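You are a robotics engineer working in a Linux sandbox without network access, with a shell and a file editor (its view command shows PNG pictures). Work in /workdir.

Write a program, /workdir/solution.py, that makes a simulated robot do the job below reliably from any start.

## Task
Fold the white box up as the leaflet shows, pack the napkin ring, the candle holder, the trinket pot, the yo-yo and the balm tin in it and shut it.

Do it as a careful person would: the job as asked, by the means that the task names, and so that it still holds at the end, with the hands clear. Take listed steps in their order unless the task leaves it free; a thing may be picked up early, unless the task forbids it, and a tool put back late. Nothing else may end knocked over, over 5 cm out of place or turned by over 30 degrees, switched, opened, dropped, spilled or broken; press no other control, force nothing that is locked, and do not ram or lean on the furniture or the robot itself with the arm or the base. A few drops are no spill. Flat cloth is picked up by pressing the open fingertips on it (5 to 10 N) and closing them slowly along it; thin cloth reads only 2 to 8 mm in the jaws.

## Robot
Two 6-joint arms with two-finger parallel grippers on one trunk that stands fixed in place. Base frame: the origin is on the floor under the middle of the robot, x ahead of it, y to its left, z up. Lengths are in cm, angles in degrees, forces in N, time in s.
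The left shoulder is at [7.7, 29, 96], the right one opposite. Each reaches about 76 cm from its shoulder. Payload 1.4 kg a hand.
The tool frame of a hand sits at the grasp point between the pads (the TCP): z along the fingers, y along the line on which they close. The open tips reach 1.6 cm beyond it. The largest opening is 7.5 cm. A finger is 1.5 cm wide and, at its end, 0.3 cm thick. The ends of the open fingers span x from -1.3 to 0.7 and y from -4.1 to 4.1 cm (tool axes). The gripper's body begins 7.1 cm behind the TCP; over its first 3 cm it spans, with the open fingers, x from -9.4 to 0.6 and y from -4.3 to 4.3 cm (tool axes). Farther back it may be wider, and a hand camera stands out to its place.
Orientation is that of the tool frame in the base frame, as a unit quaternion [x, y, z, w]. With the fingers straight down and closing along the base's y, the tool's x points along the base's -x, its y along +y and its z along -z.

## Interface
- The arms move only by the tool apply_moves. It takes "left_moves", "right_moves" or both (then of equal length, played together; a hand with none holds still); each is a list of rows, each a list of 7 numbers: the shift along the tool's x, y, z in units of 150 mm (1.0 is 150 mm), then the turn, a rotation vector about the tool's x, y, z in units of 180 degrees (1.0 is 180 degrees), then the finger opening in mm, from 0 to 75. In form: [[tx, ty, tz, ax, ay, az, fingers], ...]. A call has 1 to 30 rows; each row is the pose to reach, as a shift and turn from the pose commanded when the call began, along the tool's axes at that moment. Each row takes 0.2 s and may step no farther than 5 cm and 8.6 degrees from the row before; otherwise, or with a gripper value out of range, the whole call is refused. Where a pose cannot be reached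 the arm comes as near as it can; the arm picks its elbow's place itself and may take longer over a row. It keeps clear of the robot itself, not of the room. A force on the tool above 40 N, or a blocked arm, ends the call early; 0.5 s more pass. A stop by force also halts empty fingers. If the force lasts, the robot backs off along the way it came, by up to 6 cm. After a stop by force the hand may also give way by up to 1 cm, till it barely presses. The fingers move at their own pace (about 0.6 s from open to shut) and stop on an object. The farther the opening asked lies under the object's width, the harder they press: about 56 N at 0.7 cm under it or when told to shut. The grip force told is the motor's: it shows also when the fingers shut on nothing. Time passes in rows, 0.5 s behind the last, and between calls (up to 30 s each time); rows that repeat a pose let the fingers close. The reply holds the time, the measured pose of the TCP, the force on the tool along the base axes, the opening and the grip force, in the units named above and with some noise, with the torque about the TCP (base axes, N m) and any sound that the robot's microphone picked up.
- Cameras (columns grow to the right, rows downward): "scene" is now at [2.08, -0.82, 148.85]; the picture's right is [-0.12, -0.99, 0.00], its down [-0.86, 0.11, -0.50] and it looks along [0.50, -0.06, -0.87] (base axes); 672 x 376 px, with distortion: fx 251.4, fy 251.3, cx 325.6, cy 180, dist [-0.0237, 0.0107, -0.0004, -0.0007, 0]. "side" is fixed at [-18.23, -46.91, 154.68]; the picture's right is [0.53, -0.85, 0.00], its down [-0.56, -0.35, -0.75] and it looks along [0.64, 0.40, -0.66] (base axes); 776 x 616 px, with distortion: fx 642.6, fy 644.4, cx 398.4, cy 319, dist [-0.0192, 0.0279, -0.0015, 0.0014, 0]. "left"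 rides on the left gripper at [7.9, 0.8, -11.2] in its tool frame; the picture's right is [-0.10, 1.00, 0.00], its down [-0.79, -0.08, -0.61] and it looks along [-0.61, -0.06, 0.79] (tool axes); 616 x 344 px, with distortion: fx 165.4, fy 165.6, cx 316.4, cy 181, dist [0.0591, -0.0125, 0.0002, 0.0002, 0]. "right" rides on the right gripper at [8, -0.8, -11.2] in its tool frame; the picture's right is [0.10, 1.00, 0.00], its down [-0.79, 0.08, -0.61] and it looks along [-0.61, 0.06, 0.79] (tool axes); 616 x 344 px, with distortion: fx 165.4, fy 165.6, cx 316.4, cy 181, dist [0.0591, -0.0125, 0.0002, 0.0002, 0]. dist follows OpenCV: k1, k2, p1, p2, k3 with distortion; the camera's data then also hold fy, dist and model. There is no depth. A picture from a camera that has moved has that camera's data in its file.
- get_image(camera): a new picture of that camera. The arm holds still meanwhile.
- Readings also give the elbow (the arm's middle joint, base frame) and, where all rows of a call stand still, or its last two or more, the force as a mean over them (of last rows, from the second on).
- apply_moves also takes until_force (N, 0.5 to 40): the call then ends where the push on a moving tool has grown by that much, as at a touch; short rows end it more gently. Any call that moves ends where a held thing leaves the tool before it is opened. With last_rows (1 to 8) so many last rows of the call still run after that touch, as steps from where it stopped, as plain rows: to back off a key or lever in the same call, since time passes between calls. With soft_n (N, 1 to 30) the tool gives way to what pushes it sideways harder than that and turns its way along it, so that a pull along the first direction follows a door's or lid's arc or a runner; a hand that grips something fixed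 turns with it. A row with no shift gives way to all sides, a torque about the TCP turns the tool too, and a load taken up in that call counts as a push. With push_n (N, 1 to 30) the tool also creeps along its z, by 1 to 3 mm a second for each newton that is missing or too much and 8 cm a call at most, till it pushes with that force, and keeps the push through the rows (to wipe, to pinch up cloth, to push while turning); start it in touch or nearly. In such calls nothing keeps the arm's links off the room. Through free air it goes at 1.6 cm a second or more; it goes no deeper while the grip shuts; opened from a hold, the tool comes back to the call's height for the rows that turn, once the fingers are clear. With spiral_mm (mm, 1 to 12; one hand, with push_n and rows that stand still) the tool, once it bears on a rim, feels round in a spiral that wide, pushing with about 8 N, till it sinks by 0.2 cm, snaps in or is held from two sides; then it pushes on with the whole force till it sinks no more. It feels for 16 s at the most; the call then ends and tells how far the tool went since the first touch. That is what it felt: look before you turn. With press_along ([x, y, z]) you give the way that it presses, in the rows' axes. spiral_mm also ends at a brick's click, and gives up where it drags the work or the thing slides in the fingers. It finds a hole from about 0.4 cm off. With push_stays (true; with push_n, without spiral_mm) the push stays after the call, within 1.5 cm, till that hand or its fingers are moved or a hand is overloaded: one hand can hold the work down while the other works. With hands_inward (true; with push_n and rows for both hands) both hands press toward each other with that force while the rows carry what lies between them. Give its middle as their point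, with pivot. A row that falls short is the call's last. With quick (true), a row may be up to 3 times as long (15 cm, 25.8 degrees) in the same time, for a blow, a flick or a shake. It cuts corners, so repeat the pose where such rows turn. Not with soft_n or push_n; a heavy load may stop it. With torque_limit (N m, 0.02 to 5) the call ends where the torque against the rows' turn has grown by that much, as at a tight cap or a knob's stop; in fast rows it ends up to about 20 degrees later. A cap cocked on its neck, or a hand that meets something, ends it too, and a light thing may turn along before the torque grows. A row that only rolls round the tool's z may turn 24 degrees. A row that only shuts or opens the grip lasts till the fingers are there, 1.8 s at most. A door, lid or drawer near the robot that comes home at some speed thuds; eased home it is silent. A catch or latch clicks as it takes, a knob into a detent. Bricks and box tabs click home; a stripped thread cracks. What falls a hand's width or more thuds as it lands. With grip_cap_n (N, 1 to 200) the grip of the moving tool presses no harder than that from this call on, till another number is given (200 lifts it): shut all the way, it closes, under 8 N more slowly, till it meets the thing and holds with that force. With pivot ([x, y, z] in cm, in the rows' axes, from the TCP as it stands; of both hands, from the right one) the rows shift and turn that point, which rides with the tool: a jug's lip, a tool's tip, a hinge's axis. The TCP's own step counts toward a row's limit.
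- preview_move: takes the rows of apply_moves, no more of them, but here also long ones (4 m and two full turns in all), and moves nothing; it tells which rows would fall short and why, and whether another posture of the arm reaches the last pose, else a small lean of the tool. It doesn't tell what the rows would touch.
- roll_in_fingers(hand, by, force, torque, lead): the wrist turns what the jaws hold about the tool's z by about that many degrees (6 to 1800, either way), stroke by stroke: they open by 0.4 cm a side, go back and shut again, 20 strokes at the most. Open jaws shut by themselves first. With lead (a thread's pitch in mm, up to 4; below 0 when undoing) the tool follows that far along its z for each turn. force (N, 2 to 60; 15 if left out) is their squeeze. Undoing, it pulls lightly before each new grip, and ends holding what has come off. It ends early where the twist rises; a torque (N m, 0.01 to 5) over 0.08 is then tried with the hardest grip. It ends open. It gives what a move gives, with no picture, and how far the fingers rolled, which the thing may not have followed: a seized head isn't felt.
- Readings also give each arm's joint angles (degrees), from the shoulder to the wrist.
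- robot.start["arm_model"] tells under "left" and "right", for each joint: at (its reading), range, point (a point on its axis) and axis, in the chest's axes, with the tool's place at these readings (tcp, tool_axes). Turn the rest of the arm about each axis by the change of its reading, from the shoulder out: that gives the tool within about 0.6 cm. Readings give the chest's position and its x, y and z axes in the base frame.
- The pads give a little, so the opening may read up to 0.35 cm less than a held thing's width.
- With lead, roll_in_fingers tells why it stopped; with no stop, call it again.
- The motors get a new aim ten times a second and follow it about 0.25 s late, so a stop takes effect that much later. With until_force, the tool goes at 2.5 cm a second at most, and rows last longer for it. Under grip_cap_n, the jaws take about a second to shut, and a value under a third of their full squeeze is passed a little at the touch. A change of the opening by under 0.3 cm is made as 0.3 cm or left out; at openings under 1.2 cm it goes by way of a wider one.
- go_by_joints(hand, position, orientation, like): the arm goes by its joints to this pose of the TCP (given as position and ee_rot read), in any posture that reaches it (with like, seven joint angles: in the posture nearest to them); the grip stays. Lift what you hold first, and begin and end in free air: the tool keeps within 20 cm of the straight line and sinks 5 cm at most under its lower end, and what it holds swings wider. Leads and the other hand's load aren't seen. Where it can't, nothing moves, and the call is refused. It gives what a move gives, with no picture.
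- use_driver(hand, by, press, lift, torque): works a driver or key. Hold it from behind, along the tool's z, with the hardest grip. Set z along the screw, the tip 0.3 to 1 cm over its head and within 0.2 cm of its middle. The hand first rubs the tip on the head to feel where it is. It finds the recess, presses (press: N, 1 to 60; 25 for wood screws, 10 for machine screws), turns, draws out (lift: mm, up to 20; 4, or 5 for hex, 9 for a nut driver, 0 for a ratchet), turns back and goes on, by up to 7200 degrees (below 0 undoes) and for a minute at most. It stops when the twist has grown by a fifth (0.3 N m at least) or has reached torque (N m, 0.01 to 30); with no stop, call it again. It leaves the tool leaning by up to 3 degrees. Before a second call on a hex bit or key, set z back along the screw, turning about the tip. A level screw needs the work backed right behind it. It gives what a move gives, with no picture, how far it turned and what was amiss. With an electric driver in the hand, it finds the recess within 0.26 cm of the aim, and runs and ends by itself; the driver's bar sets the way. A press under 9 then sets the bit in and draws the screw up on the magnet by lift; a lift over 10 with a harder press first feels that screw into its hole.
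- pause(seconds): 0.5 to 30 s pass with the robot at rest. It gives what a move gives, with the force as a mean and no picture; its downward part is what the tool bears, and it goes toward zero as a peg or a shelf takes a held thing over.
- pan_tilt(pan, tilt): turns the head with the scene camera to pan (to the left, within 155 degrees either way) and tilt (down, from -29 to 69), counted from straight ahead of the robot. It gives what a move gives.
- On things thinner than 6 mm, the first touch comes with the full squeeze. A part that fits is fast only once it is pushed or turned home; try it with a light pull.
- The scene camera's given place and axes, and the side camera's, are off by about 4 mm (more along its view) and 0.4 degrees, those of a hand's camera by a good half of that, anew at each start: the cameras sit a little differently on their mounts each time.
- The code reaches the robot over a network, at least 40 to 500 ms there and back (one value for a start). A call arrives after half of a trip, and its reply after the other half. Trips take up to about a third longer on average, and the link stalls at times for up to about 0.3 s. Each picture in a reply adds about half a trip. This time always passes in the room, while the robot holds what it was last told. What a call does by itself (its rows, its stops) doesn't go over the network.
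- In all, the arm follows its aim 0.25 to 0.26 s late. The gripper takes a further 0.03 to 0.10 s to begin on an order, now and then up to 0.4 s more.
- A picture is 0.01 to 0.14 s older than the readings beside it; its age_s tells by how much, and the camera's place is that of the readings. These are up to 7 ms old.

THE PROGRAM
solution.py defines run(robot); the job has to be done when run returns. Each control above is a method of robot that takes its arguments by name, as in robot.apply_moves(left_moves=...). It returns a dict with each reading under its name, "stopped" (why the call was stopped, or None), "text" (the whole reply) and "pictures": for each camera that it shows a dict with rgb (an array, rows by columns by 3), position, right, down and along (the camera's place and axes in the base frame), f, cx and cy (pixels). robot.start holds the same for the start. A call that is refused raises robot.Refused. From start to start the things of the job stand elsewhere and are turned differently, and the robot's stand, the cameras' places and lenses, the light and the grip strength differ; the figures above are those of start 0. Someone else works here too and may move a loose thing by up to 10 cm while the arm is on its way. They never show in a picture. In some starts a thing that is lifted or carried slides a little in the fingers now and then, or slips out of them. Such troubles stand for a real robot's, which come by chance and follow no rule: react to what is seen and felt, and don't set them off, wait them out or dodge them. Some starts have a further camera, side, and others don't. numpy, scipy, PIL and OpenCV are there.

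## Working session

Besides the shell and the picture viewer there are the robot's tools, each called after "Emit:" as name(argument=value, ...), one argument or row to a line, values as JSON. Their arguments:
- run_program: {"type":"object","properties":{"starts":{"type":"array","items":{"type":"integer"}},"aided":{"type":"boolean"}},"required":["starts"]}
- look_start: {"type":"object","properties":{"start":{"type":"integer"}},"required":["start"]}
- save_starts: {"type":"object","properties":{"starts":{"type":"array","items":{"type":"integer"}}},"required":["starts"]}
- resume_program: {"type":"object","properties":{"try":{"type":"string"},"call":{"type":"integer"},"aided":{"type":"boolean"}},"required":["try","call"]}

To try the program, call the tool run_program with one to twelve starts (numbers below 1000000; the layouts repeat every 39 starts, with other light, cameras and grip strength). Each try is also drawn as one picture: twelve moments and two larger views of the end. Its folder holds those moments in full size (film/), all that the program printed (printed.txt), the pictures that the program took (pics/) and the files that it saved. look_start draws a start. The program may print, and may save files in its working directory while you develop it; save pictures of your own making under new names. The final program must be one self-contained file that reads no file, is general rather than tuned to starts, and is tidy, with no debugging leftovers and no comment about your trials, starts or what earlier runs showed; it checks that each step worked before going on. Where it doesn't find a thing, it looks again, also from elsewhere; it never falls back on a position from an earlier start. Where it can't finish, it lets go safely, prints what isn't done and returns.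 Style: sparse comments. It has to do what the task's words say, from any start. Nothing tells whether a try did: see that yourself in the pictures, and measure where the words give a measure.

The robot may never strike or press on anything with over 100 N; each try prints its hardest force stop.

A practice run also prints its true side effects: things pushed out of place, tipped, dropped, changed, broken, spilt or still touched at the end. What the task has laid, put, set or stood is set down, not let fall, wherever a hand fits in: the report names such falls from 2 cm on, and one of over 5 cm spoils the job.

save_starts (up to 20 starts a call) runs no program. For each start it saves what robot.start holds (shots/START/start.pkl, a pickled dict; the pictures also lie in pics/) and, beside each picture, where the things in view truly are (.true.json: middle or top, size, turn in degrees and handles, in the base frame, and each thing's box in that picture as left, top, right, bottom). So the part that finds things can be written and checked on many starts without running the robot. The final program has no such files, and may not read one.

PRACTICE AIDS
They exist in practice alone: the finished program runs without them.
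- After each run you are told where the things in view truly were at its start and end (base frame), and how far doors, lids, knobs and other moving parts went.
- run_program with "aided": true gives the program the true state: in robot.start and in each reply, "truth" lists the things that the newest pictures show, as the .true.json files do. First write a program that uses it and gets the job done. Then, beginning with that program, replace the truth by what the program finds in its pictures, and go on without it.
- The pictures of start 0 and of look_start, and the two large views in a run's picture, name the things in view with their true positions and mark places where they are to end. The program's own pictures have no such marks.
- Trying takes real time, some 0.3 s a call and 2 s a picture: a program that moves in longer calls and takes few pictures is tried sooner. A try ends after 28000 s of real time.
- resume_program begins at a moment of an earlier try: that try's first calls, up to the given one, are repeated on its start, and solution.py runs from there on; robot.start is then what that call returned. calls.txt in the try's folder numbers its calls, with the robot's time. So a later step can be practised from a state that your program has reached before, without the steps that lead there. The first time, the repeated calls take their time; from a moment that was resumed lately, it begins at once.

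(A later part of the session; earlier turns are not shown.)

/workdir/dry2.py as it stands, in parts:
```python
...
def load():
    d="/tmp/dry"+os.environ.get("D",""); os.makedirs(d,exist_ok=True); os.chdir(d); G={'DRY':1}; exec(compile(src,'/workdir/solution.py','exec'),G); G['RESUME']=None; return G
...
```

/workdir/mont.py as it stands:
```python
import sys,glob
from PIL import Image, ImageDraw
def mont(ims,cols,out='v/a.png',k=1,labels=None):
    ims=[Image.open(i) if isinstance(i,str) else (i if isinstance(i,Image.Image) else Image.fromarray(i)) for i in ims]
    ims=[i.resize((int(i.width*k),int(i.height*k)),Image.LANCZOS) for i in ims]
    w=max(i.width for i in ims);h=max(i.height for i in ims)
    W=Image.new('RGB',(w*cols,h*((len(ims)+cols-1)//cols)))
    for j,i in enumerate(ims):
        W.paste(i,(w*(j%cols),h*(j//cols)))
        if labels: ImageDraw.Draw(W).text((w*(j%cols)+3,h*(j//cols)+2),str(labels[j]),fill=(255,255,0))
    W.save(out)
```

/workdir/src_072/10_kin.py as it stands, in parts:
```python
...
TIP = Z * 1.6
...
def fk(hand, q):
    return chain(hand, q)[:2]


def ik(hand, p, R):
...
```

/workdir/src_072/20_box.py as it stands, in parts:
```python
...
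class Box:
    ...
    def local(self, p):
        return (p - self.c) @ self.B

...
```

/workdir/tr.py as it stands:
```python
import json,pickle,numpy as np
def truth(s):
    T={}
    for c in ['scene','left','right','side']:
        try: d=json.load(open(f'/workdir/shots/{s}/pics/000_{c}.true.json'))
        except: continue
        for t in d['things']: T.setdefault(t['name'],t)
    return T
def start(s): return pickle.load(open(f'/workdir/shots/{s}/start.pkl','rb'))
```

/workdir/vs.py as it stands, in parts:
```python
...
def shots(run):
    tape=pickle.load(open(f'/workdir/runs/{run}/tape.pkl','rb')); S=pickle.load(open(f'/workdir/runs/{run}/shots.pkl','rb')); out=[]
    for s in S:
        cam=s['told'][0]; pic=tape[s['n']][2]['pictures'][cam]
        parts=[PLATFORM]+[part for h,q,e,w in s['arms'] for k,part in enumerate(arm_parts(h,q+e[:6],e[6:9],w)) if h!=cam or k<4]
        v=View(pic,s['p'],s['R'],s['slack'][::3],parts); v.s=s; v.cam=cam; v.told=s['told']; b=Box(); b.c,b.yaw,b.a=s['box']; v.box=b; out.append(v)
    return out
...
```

```bash
cd /workdir; W=220 ./sec.sh 072_start54 '== steady right 3 17' '== lift' | cut -c1-200 | head -60; ls runs/072_start54/pics | grep png | tail -14; cat src/20_box.py
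```

```text
== steady right 3 17 #784 t=1313 real=2294
   #786 look r 0.96/113 moved 0.21 [36.99 -1.35] 1.0 err [-1.11 -0.95] -2.0
     holds | r [ 2.5  16.69 -0.16] e[-0.5  -0.31 -0.8 ] F[-2.1, -4.0, 26.9] w0.0 37.4 
== sweep wing L #789 t=1323 real=2305
   #791 look l 0.81/75 moved 0.26 [36.87 -1.29] 0.5 err [-1.23 -0.89] -2.5 | wing L 19 (19.7)
     32 est 33 f 6.1 wing L 31.3 | l [-11.15  22.28   1.58] e[ 0.16 -0.22  0.09] F[-2.4, 1.3, -0.2] w0.0 40.8 
     45 est 44 f 8.0 wing L 42.1 | l [-10.56  22.38   2.36] e[ 0.14 -0.12  0.18] F[-0.1, -2.3, -2.4] w0.0 41.1 
     58 est 51 f 8.0 wing L 48.5 | l [-10.19  22.4    2.73] e[-0.25 -0.1   0.03] F[-0.4, -2.0, -4.4] w0.0 40.9 
     71 est 58 f 8.0 wing L 54.9 | l [-9.76 22.44  3.04] e[-0.69 -0.06 -0.12] F[-3.3, -0.2, -1.7] w0.0 40.8 
     83 est 62 f 9.5 wing L 58.8 | l [-9.45 22.46  3.1 ] e[-1.29 -0.04 -0.37] F[-14.1, 0.0, 7.8] w0.0 40.4 
     87 est 85 f 11.0 wing L 84.0 | l [-7.78 22.39  3.72] e[ 0.07 -0.11  0.06] F[-1.9, 0.9, -2.2] w0.0 40.9 
     100 est 107 f 11.7 wing L 106.1 | l [-6.38 22.4   3.63] e[ 0.69 -0.1   0.23] F[-7.8, -0.4, 2.5] w0.0 40.6 
     113 est 120 f 12.4 wing L 119.5 | l [-5.6  22.4   3.34] e[ 0.81 -0.1   0.32] F[-5.9, -0.3, 1.9] w0.0 40.6 
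     126 est 129 f 13.1 wing L 129.6 | l [-5.1  22.4   3.01] e[ 0.67 -0.1   0.25] F[-4.9, 0.3, 0.1] w0.0 41.3 
     139 est 139 f 13.8 wing L 139.3 | l [-4.66 22.44  2.57] e[ 0.55 -0.06  0.2 ] F[-4.8, -1.6, 4.0] w0.0 41.2 
     152 est 152 f 14.5 wing L 152.0 | l [-4.26 22.44  1.89] e[ 0.48 -0.06  0.03] F[-0.9, -0.7, 4.9] w0.0 41.0 
     165 est 164 f 15.2 wing L 163.2 | l [-4.03 22.47  1.24] e[ 0.37 -0.03 -0.02] F[-0.4, -1.0, 5.6] w0.0 40.8 
     174 est 172 f 15.7 wing L 172.0 | l [-3.92 22.42  0.74] e[ 0.33 -0.08 -0.09] F[-1.2, 0.1, 9.2] w0.0 41.1 
   #811 look l 0.89/134 moved 0.07 [36.89 -1.25] 0.6 err [-1.21 -0.85] -2.4 | wing L 92 (92.6)
== tow 34.7 -1.5 #811 t=1354 real=2371
   #816 look r 0.95/248 moved 0.39 [37.06 -1.58] 0.7 err [-1.04 -1.18] -2.3
     pinched front 89.6 rim 81.0 inner 99.4 | r [-2.37 -7.56  3.47] e[-0.07 -0.01 -0.13] F[-0.9, 0.6, 3.3] w0.92 17.0 
   #820 look s 0.98/258 moved 0.25 [37.11 -1.42] 1.0 err [-0.99 -0.92] -2.0
     towed front 89.6 rim 80.9 inner 99.5 | r [-2.46 -7.81  3.6 ] e[-0.06 -0.11  0.  ] F[2.9, 2.5, -3.1] w0.92 16.8 
   #822 look s 0.97/240 moved 0.36 [34.83 -1.73] -0.4 err [-0.97 -0.83] -2.4
== steady right -4 16.5 #825 t=1379 real=2413
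   #827 look r 0.96/121 moved 0.33 [34.52 -1.65] -0.4 err [-1.28 -0.75] -2.4
     holds | r [-4.64 15.93 -0.04] e[-0.64 -0.57 -0.7 ] F[-0.2, -3.6, 27.0] w0.0 39.2 
== sweep wing R #830 t=1388 real=2425
   #832 look l 0.81/73 moved 0.37 [34.87 -1.69] -0.3 err [-0.93 -0.79] -2.3 | wing R 15 (16.5)
     28 est 31 f 6.1 wing R 28.3 | l [11.21 22.63  1.45] e[-0.23  0.13 -0.08] F[2.1, -0.1, -2.1] w0.0 40.8 
     41 est 39 f 8.0 wing R 36.3 | l [10.81 22.64  2.19] e[-0.08  0.14 -0.14] F[-3.0, -1.2, 0.0] w0.0 40.6 
     54 est 48 f 8.0 wing R 44.9 | l [10.36 22.65  2.7 ] e[ 0.19  0.15 -0.32] F[-2.8, -0.6, -0.2] w0.0 41.6 
     67 est 57 f 8.0 wing R 54.0 | l [ 9.8  22.62  3.23] e[ 0.47  0.12 -0.38] F[-0.1, 0.0, -0.4] w0.0 40.3 
     80 est 67 f 8.0 wing R 63.1 | l [ 9.19 22.52  3.58] e[ 0.8   0.02 -0.39] F[9.8, -0.3, -0.5] w0.0 40.3 
     92 est 90 f 9.5 wing R 88.5 | l [ 7.45 22.41  3.78] e[-0.1  -0.09 -0.29] F[9.5, 2.1, -1.1] w0.0 40.9 
     105 est 109 f 9.9 wing R 107.6 | l [ 6.3  22.45  3.58] e[-0.48 -0.05 -0.26] F[8.3, 0.4, -0.5] w0.0 41.2 
     118 est 125 f 10.6 wing R 124.1 | l [ 5.4  22.51  3.18] e[-0.67  0.01 -0.38] F[7.5, -0.6, 0.0] w0.0 40.3 
     131 est 135 f 11.3 wing R 135.1 | l [ 4.87 22.55  2.78] e[-0.53  0.05 -0.44] F[7.7, 0.7, 1.0] w0.0 41.0 
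     144 est 147 f 11.9 wing R 146.8 | l [ 4.41 22.52  2.23] e[-0.41  0.02 -0.51] F[6.4, 0.1, 0.7] w0.0 41.0 
     157 est 159 f 12.6 wing R 159.0 | l [ 4.07 22.6   1.58] e[-0.29  0.1  -0.57] F[6.2, 0.1, 0.8] w0.0 41.3 
     170 est 171 f 13.2 wing R 171.3 | l [ 3.86 22.58  0.87] e[-0.19  0.08 -0.6 ] F[-3.8, -0.1, 5.5] w0.0 40.7 
     174 est 173 f 13.4 wing R 172.0 | l [ 3.86 22.58  0.75] e[-0.12  0.08 -0.48] F[2.1, -0.1, 8.3] w0.0 41.0 
   #852 look l 0.82/122 moved 0.41 [34.59 -1.71] -0.8 err [-1.21 -0.91] -2.8 | wing R 95 (95.5)
== tow 37.2 -1.5 #852 t=1419 real=2487
   #857 look r 0.77/201 moved 0.34 [34.72 -1.98] -0.7 err [-1.08 -1.18] -2.7
     pinched front 89.7 rim 79.7 inner 100.7 | r [-2.34 -7.56  3.6 ] e[-0.04 -0.01  0.  ] F[-4.3, -3.2, 2.4] w0.92 16.2 
   #861 look s 0.95/240 moved 0.38 [34.83 -1.79] -0.1 err [-0.97 -0.79] -2.1
     towed front 89.7 rim 79.7 inner 100.7 | r [-2.51 -7.79  3.62] e[-0.02 -0.07  0.02] F[-4.2, -2.7, 0.8] w0.92 16.7 
   #863 look s 0.98/253 moved 0.09 [37.24 -1.53] -0.2 err [-0.96 -0.93] -2.2
== steady right -4 16.5 #866 t=1443 real=2530
   #868 look r 0.97/118 moved 0.31 [36.96 -1.44] -0.3 err [-1.24 -0.84] -2.3
     holds | r [-4.43 15.86 -0.21] e[-0.43 -0.64 -0.88] F[0.4, -3.8, 27.6] w0.0 38.6 
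== sweep flap #871 t=1452 real=2542
   #873 look l 0.96/149 moved 0.31 [37.24 -1.41] -0.4 err [-0.96 -0.81] -2.4 | flap 15 (18.9)
     28 est 38 f 6.1 flap 27.0 | l [-0.03 31.49  1.49] e[-0.03 -0.5   0.2 ] F[-0.4, 0.2, -3.7] w0.0 40.7 
     43 est 49 f 6.5 flap 39.7 | l [-0.07 30.92  2.3 ] e[-0.07 -0.45  0.17] F[1.7, 4.2, -3.6] w0.0 40.7 
     56 est 57 f 6.5 flap 48.8 | l [-0.09 30.46  2.79] e[-0.09 -0.17  0.02] F[2.7, 5.3, -2.4] w0.0 40.5 
     69 est 68 f 6.5 flap 60.3 | l [-0.03 29.74  3.29] e[-0.03 -0.05  0.01] F[-0.6, 5.6, 1.1] w0.0 40.8 
     82 est 83 f 6.5 flap 76.9 | l [-0.06 28.65  3.61] e[-0.06 -0.2   0.03] F[3.2, 4.0, -1.3] w0.0 41.3 
904_scene.png
909_right.png
914_left.png
927_left.png
932_right.png
937_left.png
961_scene.png
962_right.png
989_scene.png
990_right.png
991_scene.png
997_scene.png
998_right.png
999_scene.png
# ---------------------------------------------------------------- the box

CARD = .3


def build_panels():
    """name: parent, a point on the crease, the crease's axis, outline in the flat blank."""
    def both(half):
        return half + [(-x, y) for x, y in half[::-1]]

    panels = {
        'floor': (None, (0, 0), X, both([(7.65, -7.9), (7.65, 7.9)])),
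        'front': ('floor', (0, -7.9), -X, both([(7.75, -13.02), (7.75, -7.9)])),
        'rim': ('front', (0, -13.02), -X, both([(7.4, -13.69), (7.4, -13.02)])),
        'inner': ('rim', (0, -13.69), -X, both([(2.4, -18.75), (2.6, -19.03), (5.75, -19.03), (5.95, -18.75),
                                                (7.15, -18.75), (7.4, -13.69)])),
        'back': ('floor', (0, 7.9), X, both([(7.65, 7.9), (7.65, 13.02)])),
        'lid': ('back', (0, 13.02), X, both([(7.2, 13.02), (7.2, 27.8)])),
        'flap': ('lid', (0, 27.8), X, both([(6.85, 27.8), (5.6, 32.05)]))}
    for s, n in ((-1, 'L'), (1, 'R')):
        for name, parent, at, axis, outline in (
                ('side', 'floor', (s * 7.65, 0), -s * Y, [(7.65, -7.57), (12.77, -7.57), (12.77, 7.57), (7.65, 7.57)]),
                ('front ear', 'side ' + n, (0, -7.57), -X,
                 [(7.95, -13.65), (11.6, -13.65), (12.6, -11.7), (12.6, -7.57), (7.95, -7.57)]),
                ('back ear', 'side ' + n, (0, 7.57), X, [(7.95, 7.57), (12.6, 7.57), (12.6, 11.5), (11.6, 13.45), (7.95, 13.45)]),
                ('wing', 'lid', (s * 7.2, 0), -s * Y,
                 [(7.2, 13.7), (8.3, 14.1), (9.6, 15.1), (10.7, 16.6), (11.5, 18.2), (11.5, 25.5), (7.2, 27.2)])):
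            panels[f'{name} {n}'] = parent, at, axis, [(s * x, y) for x, y in outline][::s]
    return panels


PANELS = build_panels()
NAMES = list(PANELS)


class Box:
    def __init__(self):
        self.c, self.yaw, self.a = np.array([0, 0, TABLE]), 0., dict.fromkeys(PANELS, 0.)

    @property
    def B(self):
        return rot(Z, self.yaw)

    def at(self, x, y, z=0.):
        return self.c + self.B @ [x, y, z]

    def pose(self, x, y, z, R):
        return self.at(x, y, z), self.B @ R

    def local(self, p):
        return (p - self.c) @ self.B

    def put(self, x, y, yaw):
        box = copy.copy(self)
        box.c, box.yaw = np.array([x, y, TABLE]), yaw
        return box

    def corners(self):
        return np.array([t + R @ [*p, 0] for name, (R, t) in self.frames().items() if name for p in PANELS[name][3]])

    def frames(self, **angles):
        frames = {None: (self.B, self.c + Z * CARD / 2)}
        for name, (parent, at, axis, _) in PANELS.items():
            R, t = frames[parent]
            A, p = rot(axis, angles.get(name, self.a[name])), np.array([*at, 0.])
            frames[name] = R @ A, t + R @ (p - A @ p)
        return frames

    def on(self, name, x, y, z=0., **angles):
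        """Where a point of the flat blank is once the creases are at these angles."""
        R, t = self.frames(**angles)[name]
        return t + R @ [x, y, z]

    def distance(self, P, standing=False):
        """How far each point is from the card, or from the panels that don't lie flat."""
        frames, least = self.frames(), np.full(len(P), 99.)
        for name, walls in zip(PANELS, PANEL_WALLS):
            R, t = frames[name]
            if not standing or any(abs(self.a[hinge]) > 3 for hinge in lineage(name)):
                Q = (P - t) @ R
                least = np.minimum(least, np.hypot(np.maximum(0, (Q[:, :2] @ walls[:, :2].T + walls[:, 2]).max(1)), Q[:, 2]))
        return least - CARD / 2
```

View /workdir/runs/072_start54/film.png

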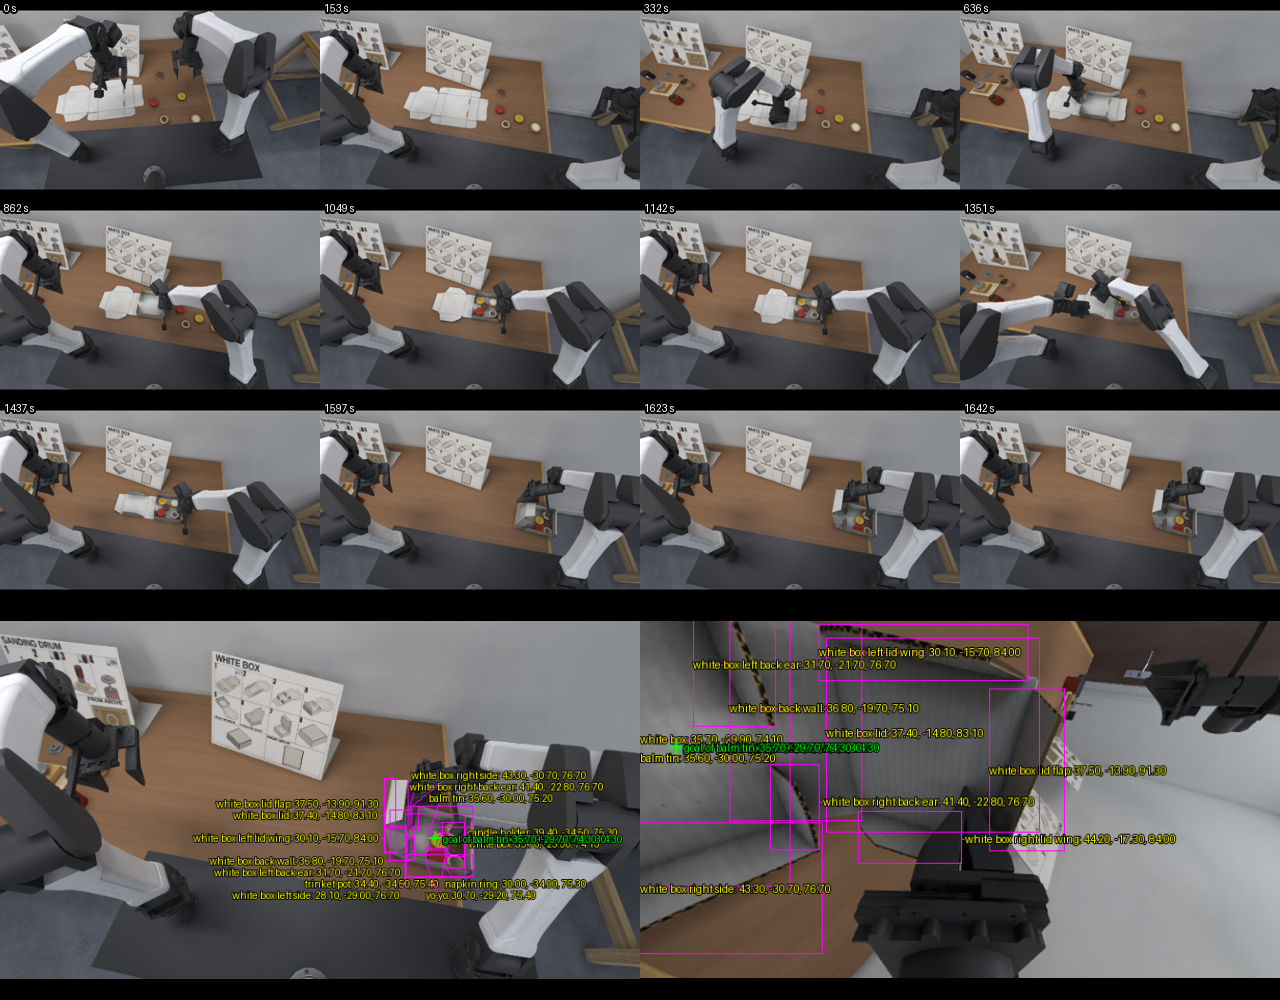

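```bash
cd /workdir; cat src/40_arm.py; cat src/50_rig.py | head -90; sed -n 1,110p src/60_hands.py
```

```text
# ---------------------------------------------------------------- the arms

LAG = np.array([.05, .22, .22, .5, .4, .4])         # degrees that friction holds a joint back
STIFFNESS = np.array([350, 350, 350, 35, 20, 20.])  # N m per radian


class Arm:
    """Poses are those of the point midway between the fingertips, with the arm's errors taken out."""

    def __init__(self, rig, hand):
        self.rig, self.hand = rig, hand
        self.error = np.zeros(15)  # joint offsets, base shift, camera mount
        self.grip = min(75., 10 * self.width)
        self.contact = TIP
        self.restart()
        self.adrift = False

    def restart(self):
        self.q = self.sent = self.read()
        self.aim, self.row = self.pose(), np.r_[self.q, self.grip]
        self.lead, self.trim, self.force = np.zeros(6), np.zeros(6), np.zeros(3)

    @property
    def width(self):
        return self.rig.last[self.hand + '_width']

    def read(self):
        last = self.rig.last
        return ik(self.hand, np.array(last[self.hand + '_position']), Rot.from_quat(last[self.hand + '_ee_rot']).as_matrix())

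    def pose(self, q=None):
        p, R = fk(self.hand, (self.read() if q is None else q) + self.error[:6])
        return p + R @ TIP + self.error[6:9], R

    def joints(self, p, R):
        q = ik(self.hand, p - R @ TIP - self.error[6:9], R)
        return None if q is None else q - self.error[:6]

    def nearest_joints(self, p, R, guess):
        """Near the end of a joint's range the hand leans by a few degrees instead."""
        def misfit(q):
            tip, axes = self.pose(q)
            return np.r_[(tip - p) * 200, turn_of(axes @ R.T)]

        q = self.joints(p, R)
        if slack_in_joints(q) >= 0:
            return q
        best = least_squares(misfit, np.clip(guess, *LIMITS.T), bounds=LIMITS.T, ftol=1e-5)
        if np.linalg.norm(best.fun) > 9:
            raise Blocked(f'the {self.hand} arm cannot reach {np.round(p)}')
        return best.x

    def parts(self, q=None, width=None):
        q = self.read() if q is None else q
        return arm_parts(self.hand, q + self.error[:6], self.error[6:9], self.width if width is None else width)

    def wind_up(self, q, force):
        """How far the soft joints must be sent past q for the contact point to push with force."""
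        p, R, joints, axes = chain(self.hand, q)
        return np.degrees(np.sum(axes * np.cross(p + R @ self.contact - joints, force), 1) / 100 / STIFFNESS)

    def dig(self, p, R, way):
        """How much harder the soft arm presses down for each newton of friction that it drags along way."""
        q = self.joints(p, R)
        if q is None:
            return 9.
        tcp, _, joints, axes = chain(self.hand, q)
        levers = np.cross(axes, tcp + R @ TIP - joints)
        give = levers.T / STIFFNESS @ levers
        return give[2] @ way / give[2, 2]

    def plan(self, *way, step=3., turn=7., hold=0, force=None, grip=None):
        """Rows through the poses (place, axes and perhaps a grip), ending with force and hold rows at rest."""
        stops, (p, R), grip = [], self.aim, self.grip if grip is None else grip
        for goal, axes, *new_grip in way:
            grip, swing = new_grip[0] if new_grip else grip, turn_of(R.T @ axes)
            n = math.ceil(max(1, np.linalg.norm(goal - p) / step, np.linalg.norm(swing) / turn))
            for t in np.arange(1, n + 1) / n:
                stops.append((self.nearest_joints(p + (goal - p) * t, R @ turned(swing * t), stops[-1][0] if stops else self.q), grip))
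            p, R = goal, axes
        stops += [(stops[-1][0] if stops else self.q, grip)] * hold
        old, new, rows = self.force, self.force if force is None else np.array(force, float), []
        for k, (q, g) in enumerate(stops):
            self.lead, self.q = np.clip(self.lead + (q - self.q) * 3, -LAG, LAG), q
            push = old + (new - old) * min(1, (k + 1) / max(1, len(stops) - hold / 2))
            rows.append(np.r_[np.clip(q + self.lead + self.trim + self.wind_up(q, push), *(LIMITS + [-.8, .8]).T), g, q])
        self.aim, self.force, self.grip = (p, R), new, grip
        return rows

    def move(self, *way, cap=None, push=None, **how):
        self.adrift |= push is not None
        self.rig.play({self: self.plan(*way, **how)}, cap, push)

    def to(self, p, **how):
        self.move((p, self.aim[1]), **how)

    def true_up(self):
        """Make up for what the arm trails its aim by in free air."""
        self.trim = self.trim + np.clip(self.q - self.read(), -3, 3) * np.repeat([.6, .3], 3)

    def press(self, force, hold=3):
        self.move(force=-Z * force, hold=hold)

    def go(self, p, R, **how):
        """By the joints where the straight way is out of their range."""
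        try:
            rows = self.plan((p, R), **how)
        except Blocked:
            goal = self.joints(p, R)
            if slack_in_joints(goal) < 0:
                raise
            rows = self.plan(*(self.pose(q) for q in np.linspace(self.q, goal, 13)[1:]), **how)
        self.rig.play({self: rows})

    def swing(self, p, R, **how):
        """Through free air."""
        self.trim, self.contact = np.zeros(6), TIP
        self.recover()
        self.go(p, R, **how)

    def recover(self):
        """After a stop the robot's own idea of the commanded pose is only roughly known: set it anew."""
        if self.adrift:
            p, R = fk(self.hand, self.sent)
            try:
                self.rig.call('go_by_joints', hand=self.hand, position=p.tolist(), orientation=Rot.from_matrix(R).as_quat().tolist(),
                              like=self.rig.last[self.hand + '_joint angles'])
            except self.rig.robot.Refused as why:
                log('refused', why)  #D
                return
            self.adrift = False


def row_between(hand, q0, q1):
    (p0, R0), (p1, R1) = fk(hand, q0), fk(hand, q1)
    return np.r_[(p1 - p0) @ R0 / 15, turn_of(R0.T @ R1) / 180]


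class Rig:
    """The robot with both arms and its cameras, and what it knows of the box."""

    def __init__(self, robot):
        self.robot, self.last, self.heard = robot, robot.start, ''
        self.left, self.right = self.arms = Arm(self, 'left'), Arm(self, 'right')
        self.box = Box()
        self.head_error, self.sightings, self.box_places, self.views = np.zeros(6), [], [], []

    def call(self, name, **arguments):
        self.last = getattr(self.robot, name)(**arguments)
        self.heard += str(self.last.get('heard') or '')

    def play(self, plans, cap=None, push=None):
        """Run both arms' rows together, in calls and steps that the robot accepts."""
        while any(plans.values()):
            count = max(map(len, plans.values()))
            plans = {arm: rows + (rows or [arm.row])[-1:] * (count - len(rows)) for arm, rows in plans.items()}
            chunk, done = {arm: [] for arm in plans}, []
            while len(done) < 30 and (not done or done[-1] < count):
                k = done[-1] if done else 0
                ends = {arm: (chunk[arm][-1][:6] if done else arm.sent, rows[k]) for arm, rows in plans.items()}
                strides = [abs(row_between(arm.hand, q, row[:6])) for arm, (q, row) in ends.items()]
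                n = math.ceil(max(1, *(max(np.linalg.norm(s[:3]) * 15 / 4.6, np.linalg.norm(s[3:]) * 180 / 8.1) for s in strides)))
                for arm, (q, row) in ends.items():
                    chunk[arm].append(np.r_[q + (row[:6] - q) / n, row[6:]])
                done.append(k + (n == 1))
            moves = {arm.hand + '_moves': [[*row_between(arm.hand, arm.sent, row[:6]).tolist(), float(row[6])] for row in rows]
                     for arm, rows in chunk.items()}
            DEV.chunk = {arm.hand: rows for arm, rows in chunk.items()}  #D
            self.call('apply_moves', **moves, **{key: n for key, n in (('grip_cap_n', cap), ('push_n', push)) if n})
            for arm, rows in chunk.items():
                arm.sent, arm.row = rows[-1][:6], rows[-1]
            why, cap = self.last['stopped'] or next((key for key in self.last if 'out of reach' in key), ''), None
            if why:
                log('  !!', why, *[v for k, v in self.last.items() if 'out of reach' in k])  #D
                for arm in self.arms:
                    arm.sent, arm.adrift = arm.read(), True
                if 'left the tool' not in why:
                    for arm in self.arms:
                        arm.restart()
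                    raise Blocked(why)
                # card that springs out of the jaws ends a call as well; go on from that row
                k = done[min(len(done), max(2, int(why.split('row ')[1].split()[0]))) - 2]
                plans = {arm: plans.get(arm, [])[k:] or [arm.row] for arm in self.arms}
            else:
                plans = {arm: rows[done[-1]:] for arm, rows in plans.items()}

    def camera_pose(self, camera, q, p, R, error):
        """Where a camera truly is that the robot believes to be at p, R."""
        if camera == 'scene':
            return p + error[:3], turned(error[3:]) @ R
        (p0, R0), (p1, R1) = fk(camera, q), fk(camera, q + error[:6])
        return p1 + error[6:9] + R1 @ ((p - p0) @ R0 + error[9:12]), R1 @ turned(error[12:]) @ R0.T @ R

    def view(self, camera):
        picture = self.robot.get_image(camera=camera)['pictures'][camera]
        arm = getattr(self, camera, None)
        u, _, v = np.linalg.svd(np.array([picture[k] for k in ('right', 'down', 'along')]).T)
        told = camera, arm and arm.read(), np.array(picture['position']), u @ v
        p, R = self.camera_pose(*told, arm.error if arm else self.head_error)
        parts = [PLATFORM] + [part for a in self.arms for k, part in enumerate(a.parts()) if a is not arm or k < 4]
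        view = View(picture, p, R, (.07, .12) if arm else (.03, .02), parts)
        view.told = told
        DEV.keep(picture, view, parts)  #D
        return view

    def sight(self, view):
        """Note where this camera is as seen from the flat blank."""
        view, share, count, H = straighten(view, self.box)
        log('  sight', view.told[0], round(share, 2), count, np.sqrt(np.diag(np.linalg.inv(H))[17:]))  #D
        if share < .85 or count < 70:
            return False
        spread = np.linalg.inv(H)[17:, 17:] + np.diag(np.repeat([.06, .12] if view.told[0] != 'scene' else [.01, .01], 3) ** 2)
        self.sightings.append((view.told, self.box.local(view.p), self.box.B.T @ view.R,
                               np.linalg.cholesky(np.linalg.inv(spread)).T, len(self.box_places) - 1))
        self.calibrate()
        return True

    def note_place(self, view):
        self.box_places.append(np.r_[self.box.c[:2], self.box.yaw])
        if not self.sight(view):
            self.box_places.pop()
            raise Failed('I cannot see the box well')

    def calibrate(self):
        """Find the errors of arms and cameras that explain all sightings of the blank."""
        def misfit(x):
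            errors, rows = {'left': x[:15], 'right': x[15:30], 'scene': x[30:36]}, [x[:36] / usual]
            for told, p, R, weight, k in self.sightings:
# ---------------------------------------------------------------- getting about

NOTHING, FLAT = np.zeros(3), X + Y
SQUARE = 1.  # the yaw to begin with: folding turns the blank back a little
LID, MIDDLE = ((0, 17), (4, 17), (-4, 17), (0, 11), (5, 11)), ((0, 5.5), (0, 11), (5, 5), (-5, 5), (0, 17))
OUTLOOKS = {'left': [((38, 6, 16), lean(0)), ((38, 14, 12), roll(-45)), ((38, 14, 10), lean(-85, 30)),
                     ((41, 12, 10), lean(0, 25)), ((34, 10, 10), lean(-72, 44)), ((44, 2, 8), lean(-90))],
            'right': [((36, -12, 14), lean(20, 40)), ((38, -16, 11), lean(88, 40)), ((39, -19, 12), roll(45)),
                      ((41, -9, 10), lean(70, 22)), ((29, -12, 12), lean(25, -33))]}


class Hands(Rig):
    """Moves that every step needs."""

    def above(self, arm, p, R, height):
        """A pose over p, drawn back along the fingers or to the shoulder where reach or room run out."""
        def merit(top):
            q = arm.joints(top, R)
            slack = slack_in_joints(q)
            return min(1, slack / 10, self.room.gap(arm.parts(q)) / 2 if self.room and slack > 0 else 1)

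        def best(way, backs):
            return max((p + (Z - way * [back, back, 0]) * (TABLE + height - p[2]) for back in backs), key=merit)

        top = best(R[:, 2], (0, .4, .8, 1.3))
        return top if merit(top) > 0 else best(unit(p - [6, 30 * SIDE[arm.hand], p[2]]), (.4, -.4, .8, -.8, 1.3)), R

    def rise(self, arm, height=9.):
        if arm.force.any():
            arm.move(force=NOTHING, hold=1)
        if arm.aim[0][2] < TABLE + height - .1:
            arm.go(*self.above(arm, *arm.aim, height), step=2.5)

    def hover(self, arm, p, R, grip=None, height=9.):
        self.rise(arm, min(height, 9))
        arm.swing(*self.above(arm, p, R, height), grip=grip, hold=2)

    def park(self, *arms):
        for arm in arms:
            p = np.array([27, 46 * SIDE[arm.hand], 98.])
            if np.linalg.norm(arm.aim[0] - p) > 3:
                self.rise(arm, 11)
                arm.swing(p, lean(20 * SIDE[arm.hand], 10), step=4)

    def clearance(self, arm, p, R, width, things=(), box=None):
        """The least gap that a hand in this pose leaves, or less than zero if the arm can't take it."""
        q = arm.joints(p, R)
        if slack_in_joints(q) < 3:
            return -9.
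        parts = arm.parts(q, width)
        P = np.concatenate(parts[:6])
        gaps = [self.room.gap(parts) - 1, (box or self.box).distance(P, standing=True).min() - .5]
        for name in things:
            offset = P - self.things[name]
            gaps.append(np.maximum(np.hypot(*offset.T[:2]) - THINGS[name][0], offset[:, 2] - THINGS[name][1]).min())
        return min(gaps)

    def withdraw(self):
        """Let go and draw both hands back, whatever they were at."""
        for arm in self.arms:
            arm.trim, arm.contact = np.zeros(6), TIP
            with contextlib.suppress(Blocked):
                arm.to(arm.aim[0] + Z * .5 * (arm.force[2] < -8), force=NOTHING, hold=1)
                if arm.width > .15:
                    arm.move(grip=min(75, 10 * arm.width + 28), hold=5, cap=200)
        for arm in (self.right, self.left, self.right):
            with contextlib.suppress(Blocked):
                if arm.aim[0][2] < TABLE + 11:
                    arm.to(arm.aim[0] - arm.aim[1][:, 2] * 2 + Z, step=1)
                self.park(arm)
        self.park(*self.arms)

    def learn_arm(self, arm, count):
        """Look at the flat blank from several sides, to learn how far the arm is from where it reads."""
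        DEV.step('learn ' + arm.hand)  #D
        good = 0
        for (x, y, z), R in OUTLOOKS[arm.hand]:
            p = np.array([x, np.clip(self.box.c[1] + y, -12, 36 if arm is self.left else 10), TABLE + z])
            if good < count and self.clearance(arm, p, R, 7.5) > 0:
                arm.swing(p, R, grip=75, hold=2)
                view, box = self.view(arm.hand), copy.copy(self.box)
                self.check_box('scene')
                self.box.c, self.box.yaw = box.c, box.yaw
                good += self.sight(view)
        self.park(arm)
        if good < 2:
            raise Failed(f'the {arm.hand} camera does not find the box')

    def check_box(self, *cameras, loose=None):
        self.loose = loose or self.loose
        if self.look(*cameras, loose=loose) > 2:
            raise Moved('the box has moved')

    def handhold(self, way, spots):
        """The room that the left fingertips have to lead the blank through these poses, where they press on it, and how."""
        arm, holds, best = self.left, [], (-99,)
        for (k, at), azimuth, trail in itertools.product(enumerate(spots), (0, -45, 45, -90, 90), (0, 12, -12, 24)):
            path = [box.at(*at, CARD) for box in way]
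            ahead = [unit(b - a + X * .01) for a, b in ((path[0], path[1]), (path[-2], path[-1]))]
            R = rot(np.cross(Z, unit(sum(ahead))), trail) @ lean(azimuth)
            digs = arm.dig(path[0], R, ahead[0]), arm.dig(path[-1], R, ahead[1])
            holds.append((max(.3, max(digs), -.6 * min(digs)) + abs(trail) / 60 + abs(azimuth) / 900 + k / 20, at, R))
        for _, at, R in sorted(holds, key=lambda hold: hold[0]):
            gap = min(self.room.inland[self.room.cell(box.at(*at))] - 1 for box in way)
            for box, z in ((way[0], 8), *((box, CARD) for box in way[::-1])):
                if gap > best[0]:
                    gap = min(gap, self.clearance(arm, box.at(*at, z), R, 0, box=box))
            best = max(best, (gap, at, R), key=lambda hold: hold[0])
            if gap > .5:
                break
```

```bash
cd /workdir; cat src/99_dev.py; sed -n 985,1003p runs/072_start54/calls.txt | cut -c1-200; cat tp.py | head -40; cat vs.py | head -40
```

```text
import pickle, builtins, time, traceback
np.set_printoptions(precision=2,suppress=True,linewidth=200)
LOG=open('log.txt','w'); DRYRUN='DRY' in globals()
def log(*a): builtins.print(*a,file=LOG,flush=True)
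TRUE={'front':'front wall','rim':'wall top','inner':'inner wall','back':'back wall','lid':'lid','flap':'lid flap','side L':'left side','side R':'right side','front ear L':'left front ear','front ear R':'right front ear','back ear L':'left back ear','back ear R':'right back ear','wing L':'left lid wing','wing R':'right lid wing'}
class Dev:
    def __init__(s): s.T={}; s.shots=[]; s.tag=''; s.touch=(); s.n=0; s.rig=None; s.fresh=set()
    def note(s,r):
        for t in r.get('truth') or []: s.T[t['name'].replace('white box ','')]=t; s.fresh.add(t['name'].replace('white box ',''))
    def keep(s,pic,view,parts): s.shots.append(dict(n=s.n,tag=s.tag,p=view.p,R=view.R,slack=view.slack,told=view.told,box=(s.rig.box.c.copy(),s.rig.box.yaw,dict(s.rig.box.a)),arms=[(a.hand,a.read(),a.error.copy(),a.width) for a in s.rig.arms],T=dict(s.T)))
    def step(s,tag,*touch):
        if tag.startswith(globals().get('STOP','zz')): log('== STOP',s.rig.last['time_s']); raise RuntimeError('stop')
        s.tag=tag; s.touch=touch; log('==',tag,f"#{s.n} t={s.rig.last['time_s']:.0f} real={time.time()-s.t0:.0f}")
    def failed(s):
        s.fails=getattr(s,'fails',0)+1
        if s.fails>globals().get('MAXFAIL',6): raise RuntimeError('too many failures')
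    def now(s,n): return s.T.get(TRUE[n],{}).get('now',float('nan'))
    def looked(s,cams,share,count,moved,names):
        b=s.rig.box; t=s.T.get('white box')
        log('  ',f'#{s.n} look',*[c[0] for c in cams],f'{share:.2f}/{count} moved {moved:.2f}',b.c[:2],f'{b.yaw:.1f}',*(['err',b.c[:2]-t['centre'][:2],f"{b.yaw-t['yaw']:.1f}"] if t else []),*[f'| {n} {b.a[n]:.0f} ({s.now(n)})' for n in names])
    def thing(s,name,foot,score,tag):
        b=s.rig.box; t=s.T.get(name); w=s.T.get('white box')
        log('  ',f'#{s.n}',tag,name,foot,f'{score:.2f}',*(['err',foot[:2]-t['centre'][:2],'in box',(np.array(t['centre'])-w['centre'])@rot(Z,w['yaw']),'tilt',t['tilt']] if t and w else []))
    def say(s,tag,*names,arms=None):
        r=s.rig; log('    ',tag,*[f'{n} {s.now(n)}' for n in names],*[f"| {a.hand[0]} {r.box.local(a.pose()[0])} e{(a.pose()[0]-a.aim[0])@r.box.B} F{r.last[a.hand+'_wrist_force']} w{a.width} {r.last[a.hand+'_finger_force']}" for a in (arms or r.arms)],r.last.get('heard') or '')
DEV=Dev(); DEV.t0=time.time()
_init=Rig.__init__
def _init2(s,robot): DEV.rig=s; _init(s,robot)
Rig.__init__=_init2
class Tape:
    def __init__(s,robot):
        s.r=robot; s.Refused=robot.Refused; s.tape=[]; s.old=[]
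        if RESUME: s.old=pickle.load(open(f'/workdir/runs/{RESUME[0]}/tape.pkl','rb'))[:RESUME[1]+1]
        s.start=s.old[0][2] if s.old else robot.start; s.tape.append(('start',{},s.start)); DEV.note(s.start)
    def __getattr__(s,name):
        def call(**kw):
            n=len(s.tape)
            if n<len(s.old):
                assert s.old[n][0]==name,(n,name,s.old[n][0]); r=s.old[n][2]
                for k,v in kw.items():
                    if k.endswith('moves') and (np.shape(v)!=np.shape(s.old[n][1].get(k)) or abs(np.array(v)-s.old[n][1][k]).max()>.004): log('REPLAY DIFFERS',n)
            else: r=getattr(s.r,name)(**kw)
            s.tape.append((name,kw,r)); DEV.n=n; DEV.note(r); return r
        return call
_run=run
def run(robot):
    t=Tape(robot)
    try: _run(t)
    except Exception: log(traceback.format_exc()); print('CRASH')
    log('END real',round(time.time()-DEV.t0),'cpu',round(time.process_time()))
    if not DRYRUN: pickle.dump(t.tape,open('tape.pkl','wb')); pickle.dump(DEV.shots,open('shots.pkl','wb'))
import pickle,sys,numpy as np
exec(open('kin.py').read()); exec(open('cals.py').read())
np.set_printoptions(precision=1,suppress=True,linewidth=170)
def tips(run,h,calls,c=(0,0,0),st=28):
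    t=pickle.load(open(f'runs/{run}/tape.pkl','rb')); k=np.array(CAL[st][h])
    for i in calls:
        r=t[i][2]; q=ik(h,np.array(r[h+'_position']),Rot.from_quat(r[h+'_ee_rot']).as_matrix()); p,R=fk(h,q+k[:6]); print(i,p+R[:,2]*1.6+k[6:9]-c,r[h+'_wrist_force'],r[h+'_width'])
# dev: load src modules, rebuild views from a run
import glob,pickle,sys
for f in sorted(glob.glob('/workdir/src/[0-7]*.py')): exec(compile(open(f).read(),f,'exec'))
import tr
from mont import *
np.set_printoptions(precision=2,suppress=True,linewidth=170)
def log(*a): print(*a)
def shots(run):
    tape=pickle.load(open(f'/workdir/runs/{run}/tape.pkl','rb')); S=pickle.load(open(f'/workdir/runs/{run}/shots.pkl','rb')); out=[]
    for s in S:
        cam=s['told'][0]; pic=tape[s['n']][2]['pictures'][cam]
        parts=[PLATFORM]+[part for h,q,e,w in s['arms'] for k,part in enumerate(arm_parts(h,q+e[:6],e[6:9],w)) if h!=cam or k<4]
        v=View(pic,s['p'],s['R'],s['slack'][::3],parts); v.s=s; v.cam=cam; v.told=s['told']; b=Box(); b.c,b.yaw,b.a=s['box']; v.box=b; out.append(v)
    return out
def masked(v):
    im=v.rgb.copy(); im[v.hidden>0]=im[v.hidden>0]*.6+[0,0,70]; return im.clip(0,255).astype(np.uint8)
def draw(v,box,k=2,crop=None):
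    im=cv2.resize(masked(v),None,fx=k,fy=k,interpolation=cv2.INTER_CUBIC)
    _,P,uv,n,_=edges_in_view(v,box.frames()); off,h=nearest_steps(v,uv,n,2)
    for p,o,g in zip(uv,off,h): cv2.circle(im,tuple(np.rint((p+.5)*k-.5).astype(int)),1,(0,255,0) if abs(o)<1.2 and g>.07 else (255,0,0),-1)
    if crop:
        c=v.project(box.at(0,6))[0]*k; x,y=int(np.clip(c[0]-crop[0]/2,0,max(0,im.shape[1]-crop[0]))),int(np.clip(c[1]-crop[1]/2,0,max(0,im.shape[0]-crop[1]))); im=im[y:y+crop[1],x:x+crop[0]]
    return im
def startview(s,cam='scene'):
    S=tr.start(s); pic=S['pictures'].get(cam)
    if pic is None: return None
    q={h:ik(h,np.array(S[h+'_position']),Rot.from_quat(S[h+'_ee_rot']).as_matrix()) for h in SIDE}
    u,_,w=np.linalg.svd(np.array([pic[k] for k in ('right','down','along')]).T)
    return View(pic,np.array(pic['position']),u@w,(.3,.3),[PLATFORM]+[p for h in q for k,p in enumerate(arm_parts(h,q[h],0,7.5)) if h!=cam or k<4])
IT={'napkin ring':(2.3,2.0),'candle holder':(2.7,2.1),'trinket pot':(2.2,2.2),'yo-yo':(2.5,2.2),'balm tin':(2.4,1.9)}
```

```bash
cd /workdir; cat > t14.py <<'EOF'
from vs import *
import sys
run=sys.argv[1]; a,b=int(sys.argv[2]),int(sys.argv[3])
tape=pickle.load(open(f'/workdir/runs/{run}/tape.pkl','rb')); S=pickle.load(open(f'/workdir/runs/{run}/shots.pkl','rb'))
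s=[x for x in S if x['n']<=a][-1]; box=Box(); box.c,box.yaw,box.a=s['box']; E={h:e for h,q,e,w in s['arms']}
for i in range(a,min(b,len(tape))):
    name,kw,r=tape[i]
    if name=='get_image':
        T={t['name']:t for t in r.get('truth',[])}
        print(i,name,kw,[(k,T[k].get('now'),T[k]['centre']) for k in T if k in('white box','white box lid','white box back wall')]); continue
    o=[]
    for h in ('left','right'):
        q=ik(h,np.array(r[h+'_position']),Rot.from_quat(r[h+'_ee_rot']).as_matrix()); p,R=fk(h,q+E[h][:6]); o+= [h[0],box.local(p+R@TIP+E[h][6:9]).round(1),r[h+'_wrist_force'],r[h+'_width']]
    T={t['name']:t for t in r.get('truth',[])}
    print(i,name,[k[0]+str(len(v)) for k,v in kw.items() if k.endswith('moves')],*o,r.get('stopped'),r.get('heard'),[(k[9:],T[k].get('now'),T[k]['centre']) for k in T if k in('white box','white box lid','white box back wall')])
EOF
python3 t14.py 072_start54 928 955 | cut -c1-330
```

```text
928 apply_moves ['l6', 'r6'] l [0.1 4.8 5.8] [4.8, 1.7, 0.9] 5.33 r [-0.1 -5.3  8.2] [-0.4, -1.2, 3.1] 3.03 None None [('', None, [38.0, -1.0, 74.1]), (' back wall', 90.5, [37.9, 6.9, 76.7]), (' lid', 70.5, [38.0, -0.1, 81.7])]
929 apply_moves ['l5', 'r5'] l [0.2 4.8 5.8] [-4.4, 4.3, -0.2] 5.33 r [-0.  -5.5  7.7] [-0.8, -0.4, 3.9] 3.03 None None [('', None, [38.0, -1.0, 74.1]), (' back wall', 90.5, [37.9, 6.9, 76.7]), (' lid', 73.1, [38.0, -0.2, 81.4])]
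930 apply_moves ['l9', 'r9'] l [0.4 5.6 5.2] [-0.6, -0.1, 0.6] 5.31 r [ 0.3 -7.5  8.3] [-1.3, 1.0, -0.2] 3.01 None None [('', None, [38.0, -1.0, 74.1]), (' back wall', 87.6, [37.9, 7.0, 76.7]), (' lid', 76.7, [38.0, 0.0, 81.3])]
931 apply_moves ['r2'] l [0.4 5.6 5.2] [-0.5, -0.5, 2.9] 5.32 r [  0.6 -10.9  11.2] [-0.1, 1.4, -2.8] 0.0 None None [('', None, [38.0, -1.0, 74.1]), (' back wall', 86.9, [37.9, 7.0, 76.7]), (' lid', 76.9, [38.0, 0.0, 81.3])]
932 apply_moves ['l9'] l [0.3 5.4 5.4] [-1.0, 7.0, 12.2] 5.3 r [  0.4 -11.1  11.2] [2.0, 0.6, -2.2] 0.0 None None [('', None, [38.0, -1.1, 74.1]), (' back wall', 90.5, [37.9, 6.8, 76.7]), (' lid', 72.6, [38.0, -0.3, 81.4])]
933 apply_moves ['r5'] l [0.2 5.3 5.4] [-0.7, 6.6, 13.7] 5.31 r [ 0.4 -5.2 10.2] [0.1, -0.2, 0.9] 0.0 None None [('', None, [38.0, -1.1, 74.1]), (' back wall', 90.5, [37.9, 6.8, 76.7]), (' lid', 72.6, [38.0, -0.3, 81.4])]
934 apply_moves ['r13'] l [0.2 5.4 5.4] [-0.7, 7.3, 12.9] 5.3 r [-0.3 -2.9  8.1] [-0.2, -0.5, 22.0] 0.0 None None [('', None, [38.0, -1.1, 74.1]), (' lid', 73.3, [38.0, -0.3, 81.4]), (' back wall', 90.0, [37.9, 6.8, 76.7])]
935 apply_moves ['l1'] l [0.3 5.4 5.5] [1.0, 4.5, 9.3] 5.3 r [-0.3 -2.9  8.1] [-0.5, -1.0, 19.9] 0.0 None None [('', None, [38.0, -1.1, 74.1]), (' lid', 73.8, [38.0, -0.3, 81.4]), (' back wall', 89.6, [37.9, 6.8, 76.7])]
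936 apply_moves ['l7'] l [ 0.3 18.2 13.9] [0.6, -0.4, -2.3] 5.31 r [-0.2 -2.7  8.1] [-2.0, -0.2, 19.4] 0.0 None None [('', None, [38.0, -1.1, 74.1]), (' lid', 77.7, [38.0, 0.0, 81.3])]
937 apply_moves ['r11'] l [ 0.3 18.1 14.1] [3.9, -0.3, -0.8] 5.31 r [-0.  -4.7  8.1] [-3.3, -2.8, 21.4] 0.0 None None [('', None, [38.1, -3.1, 74.1]), (' lid', 77.7, [38.1, -2.0, 81.3])]
938 apply_moves ['r3'] l [ 0.3 18.1 14.1] [2.9, -0.8, -1.0] 5.31 r [-0.4 -4.9  7.7] [2.4, 0.1, 28.2] 0.0 None None [('', None, [38.1, -3.1, 74.1]), (' lid', 77.8, [38.1, -2.0, 81.3])]
939 apply_moves ['r8'] l [ 0.3 18.1 14.1] [2.9, -0.6, -0.5] 5.31 r [-0.2 -7.2  9.2] [-0.3, 1.4, -2.2] 0.0 None None [('', None, [38.0, -5.6, 74.3]), (' lid', 71.2, [37.9, -4.7, 81.8])]
940 apply_moves ['l2'] l [ 0.3 18.1 14.1] [2.8, -0.7, -1.1] 5.31 r [-0.2 -7.2  9.2] [0.1, 1.3, -3.2] 0.0 None None [('', None, [38.0, -5.6, 74.3]), (' lid', 71.1, [37.8, -4.7, 81.8])]
941 apply_moves ['l5'] l [ 0.3 18.1 14.1] [2.7, 0.1, -1.3] 7.5 r [-0.2 -7.3  9.2] [0.1, 0.8, -2.7] 0.0 None None [('', None, [38.0, -5.6, 74.3]), (' lid', 71.0, [37.8, -4.8, 81.8])]
942 apply_moves ['r2'] l [ 0.3 18.1 14.1] [2.0, 0.1, -1.5] 7.5 r [-0.2 -7.1  9.3] [-0.1, 0.5, -2.9] 0.0 None None [('', None, [38.0, -5.6, 74.3]), (' lid', 70.5, [37.9, -4.8, 81.8])]
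943 apply_moves ['r3'] l [ 0.3 18.1 14.1] [0.8, -0.1, -0.7] 7.5 r [ 0.  -8.1 11.8] [0.6, 1.5, -2.8] 0.0 None None [('', None, [38.7, -8.1, 74.6]), (' lid', 62.4, [38.0, -6.0, 83.7])]
944 apply_moves ['r10'] l [ 0.3 18.1 14.1] [1.2, -0.7, -0.9] 7.5 r [ -8.9 -44.9  23.7] [-2.1, 0.4, -4.4] 0.0 None None [('', None, [33.8, -43.0, 75.2]), (' lid', 24.3, [30.4, -44.4, 94.5]), (' back wall', 13.1, [32.0, -41.3, 85.4])]
945 apply_moves ['l9'] l [-10.5  46.9  24. ] [-0.8, -1.0, -1.5] 7.5 r [ -9.1 -45.   23.7] [2.0, -1.4, -0.2] 0.0 None None [('', None, [33.4, -41.8, 75.1]), (' lid', 20.6, [30.2, -44.4, 94.5]), (' back wall', 12.4, [31.7, -41.0, 85.4])]
946 apply_moves ['r14'] l [-10.6  46.9  24. ] [0.5, 0.5, -0.7] 7.5 r [  0.  -13.7  14.4] [-0.6, -0.8, 3.0] 0.0 None None [('', None, [35.7, -29.9, 74.1]), (' lid', 89.4, [37.0, -17.7, 82.1]), (' back wall', 6.3, [36.8, -19.5, 74.4])]
947 get_image {'camera': 'scene'} [('white box', None, [35.7, -29.9, 74.1]), ('white box lid', 89.4, [37.0, -17.7, 82.1]), ('white box back wall', 6.3, [36.8, -19.5, 74.4])]
948 get_image {'camera': 'right'} [('white box', None, [35.7, -29.9, 74.1]), ('white box lid', 89.3, [37.0, -17.7, 82.1]), ('white box back wall', 6.3, [36.8, -19.5, 74.4])]
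949 get_image {'camera': 'scene'} [('white box', None, [35.7, -29.9, 74.1]), ('white box lid', 89.3, [37.0, -17.7, 82.1]), ('white box back wall', 6.3, [36.8, -19.5, 74.4])]
950 apply_moves ['l2'] l [-10.7  46.9  24. ] [1.3, 1.2, -0.2] 7.5 r [  0.1 -13.7  14.4] [0.1, 0.4, 4.0] 0.0 None None [('', None, [35.7, -29.9, 74.1]), (' lid', 89.3, [37.1, -17.7, 82.1]), (' back wall', 6.2, [36.9, -19.5, 74.4])]
951 apply_moves ['l5'] l [-10.7  46.9  24. ] [1.1, 0.1, -0.7] 7.5 r [  0.1 -13.7  14.4] [-0.3, -0.4, 3.7] 0.0 None None [('', None, [35.7, -29.9, 74.1]), (' lid', 89.3, [37.1, -17.7, 82.1]), (' back wall', 6.2, [36.9, -19.5, 74.4])]
952 apply_moves ['r2'] l [-10.7  46.9  24. ] [1.2, 0.7, -0.8] 7.5 r [  0.1 -13.7  14.4] [-0.7, -0.3, 2.7] 0.0 None None [('', None, [35.7, -29.9, 74.1]), (' lid', 89.3, [37.1, -17.7, 82.1]), (' back wall', 6.1, [36.9, -19.5, 74.4])]
953 apply_moves ['r9'] l [-10.7  46.9  24. ] [0.0, 1.6, -1.1] 7.5 r [ -8.8 -44.7  24. ] [0.8, 0.5, -1.6] 0.0 None None [('', None, [35.7, -29.9, 74.1])]
954 apply_moves ['r14'] l [-10.7  46.9  24. ] [1.7, 1.0, -0.4] 7.5 r [  0.3 -14.1  14.1] [-3.0, 0.5, 0.4] 0.0 None None [('', None, [35.7, -29.9, 74.1]), (' lid', 47.6, [37.4, -14.8, 83.1]), (' back wall', 22.3, [36.8, -19.7, 75.1])]
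```

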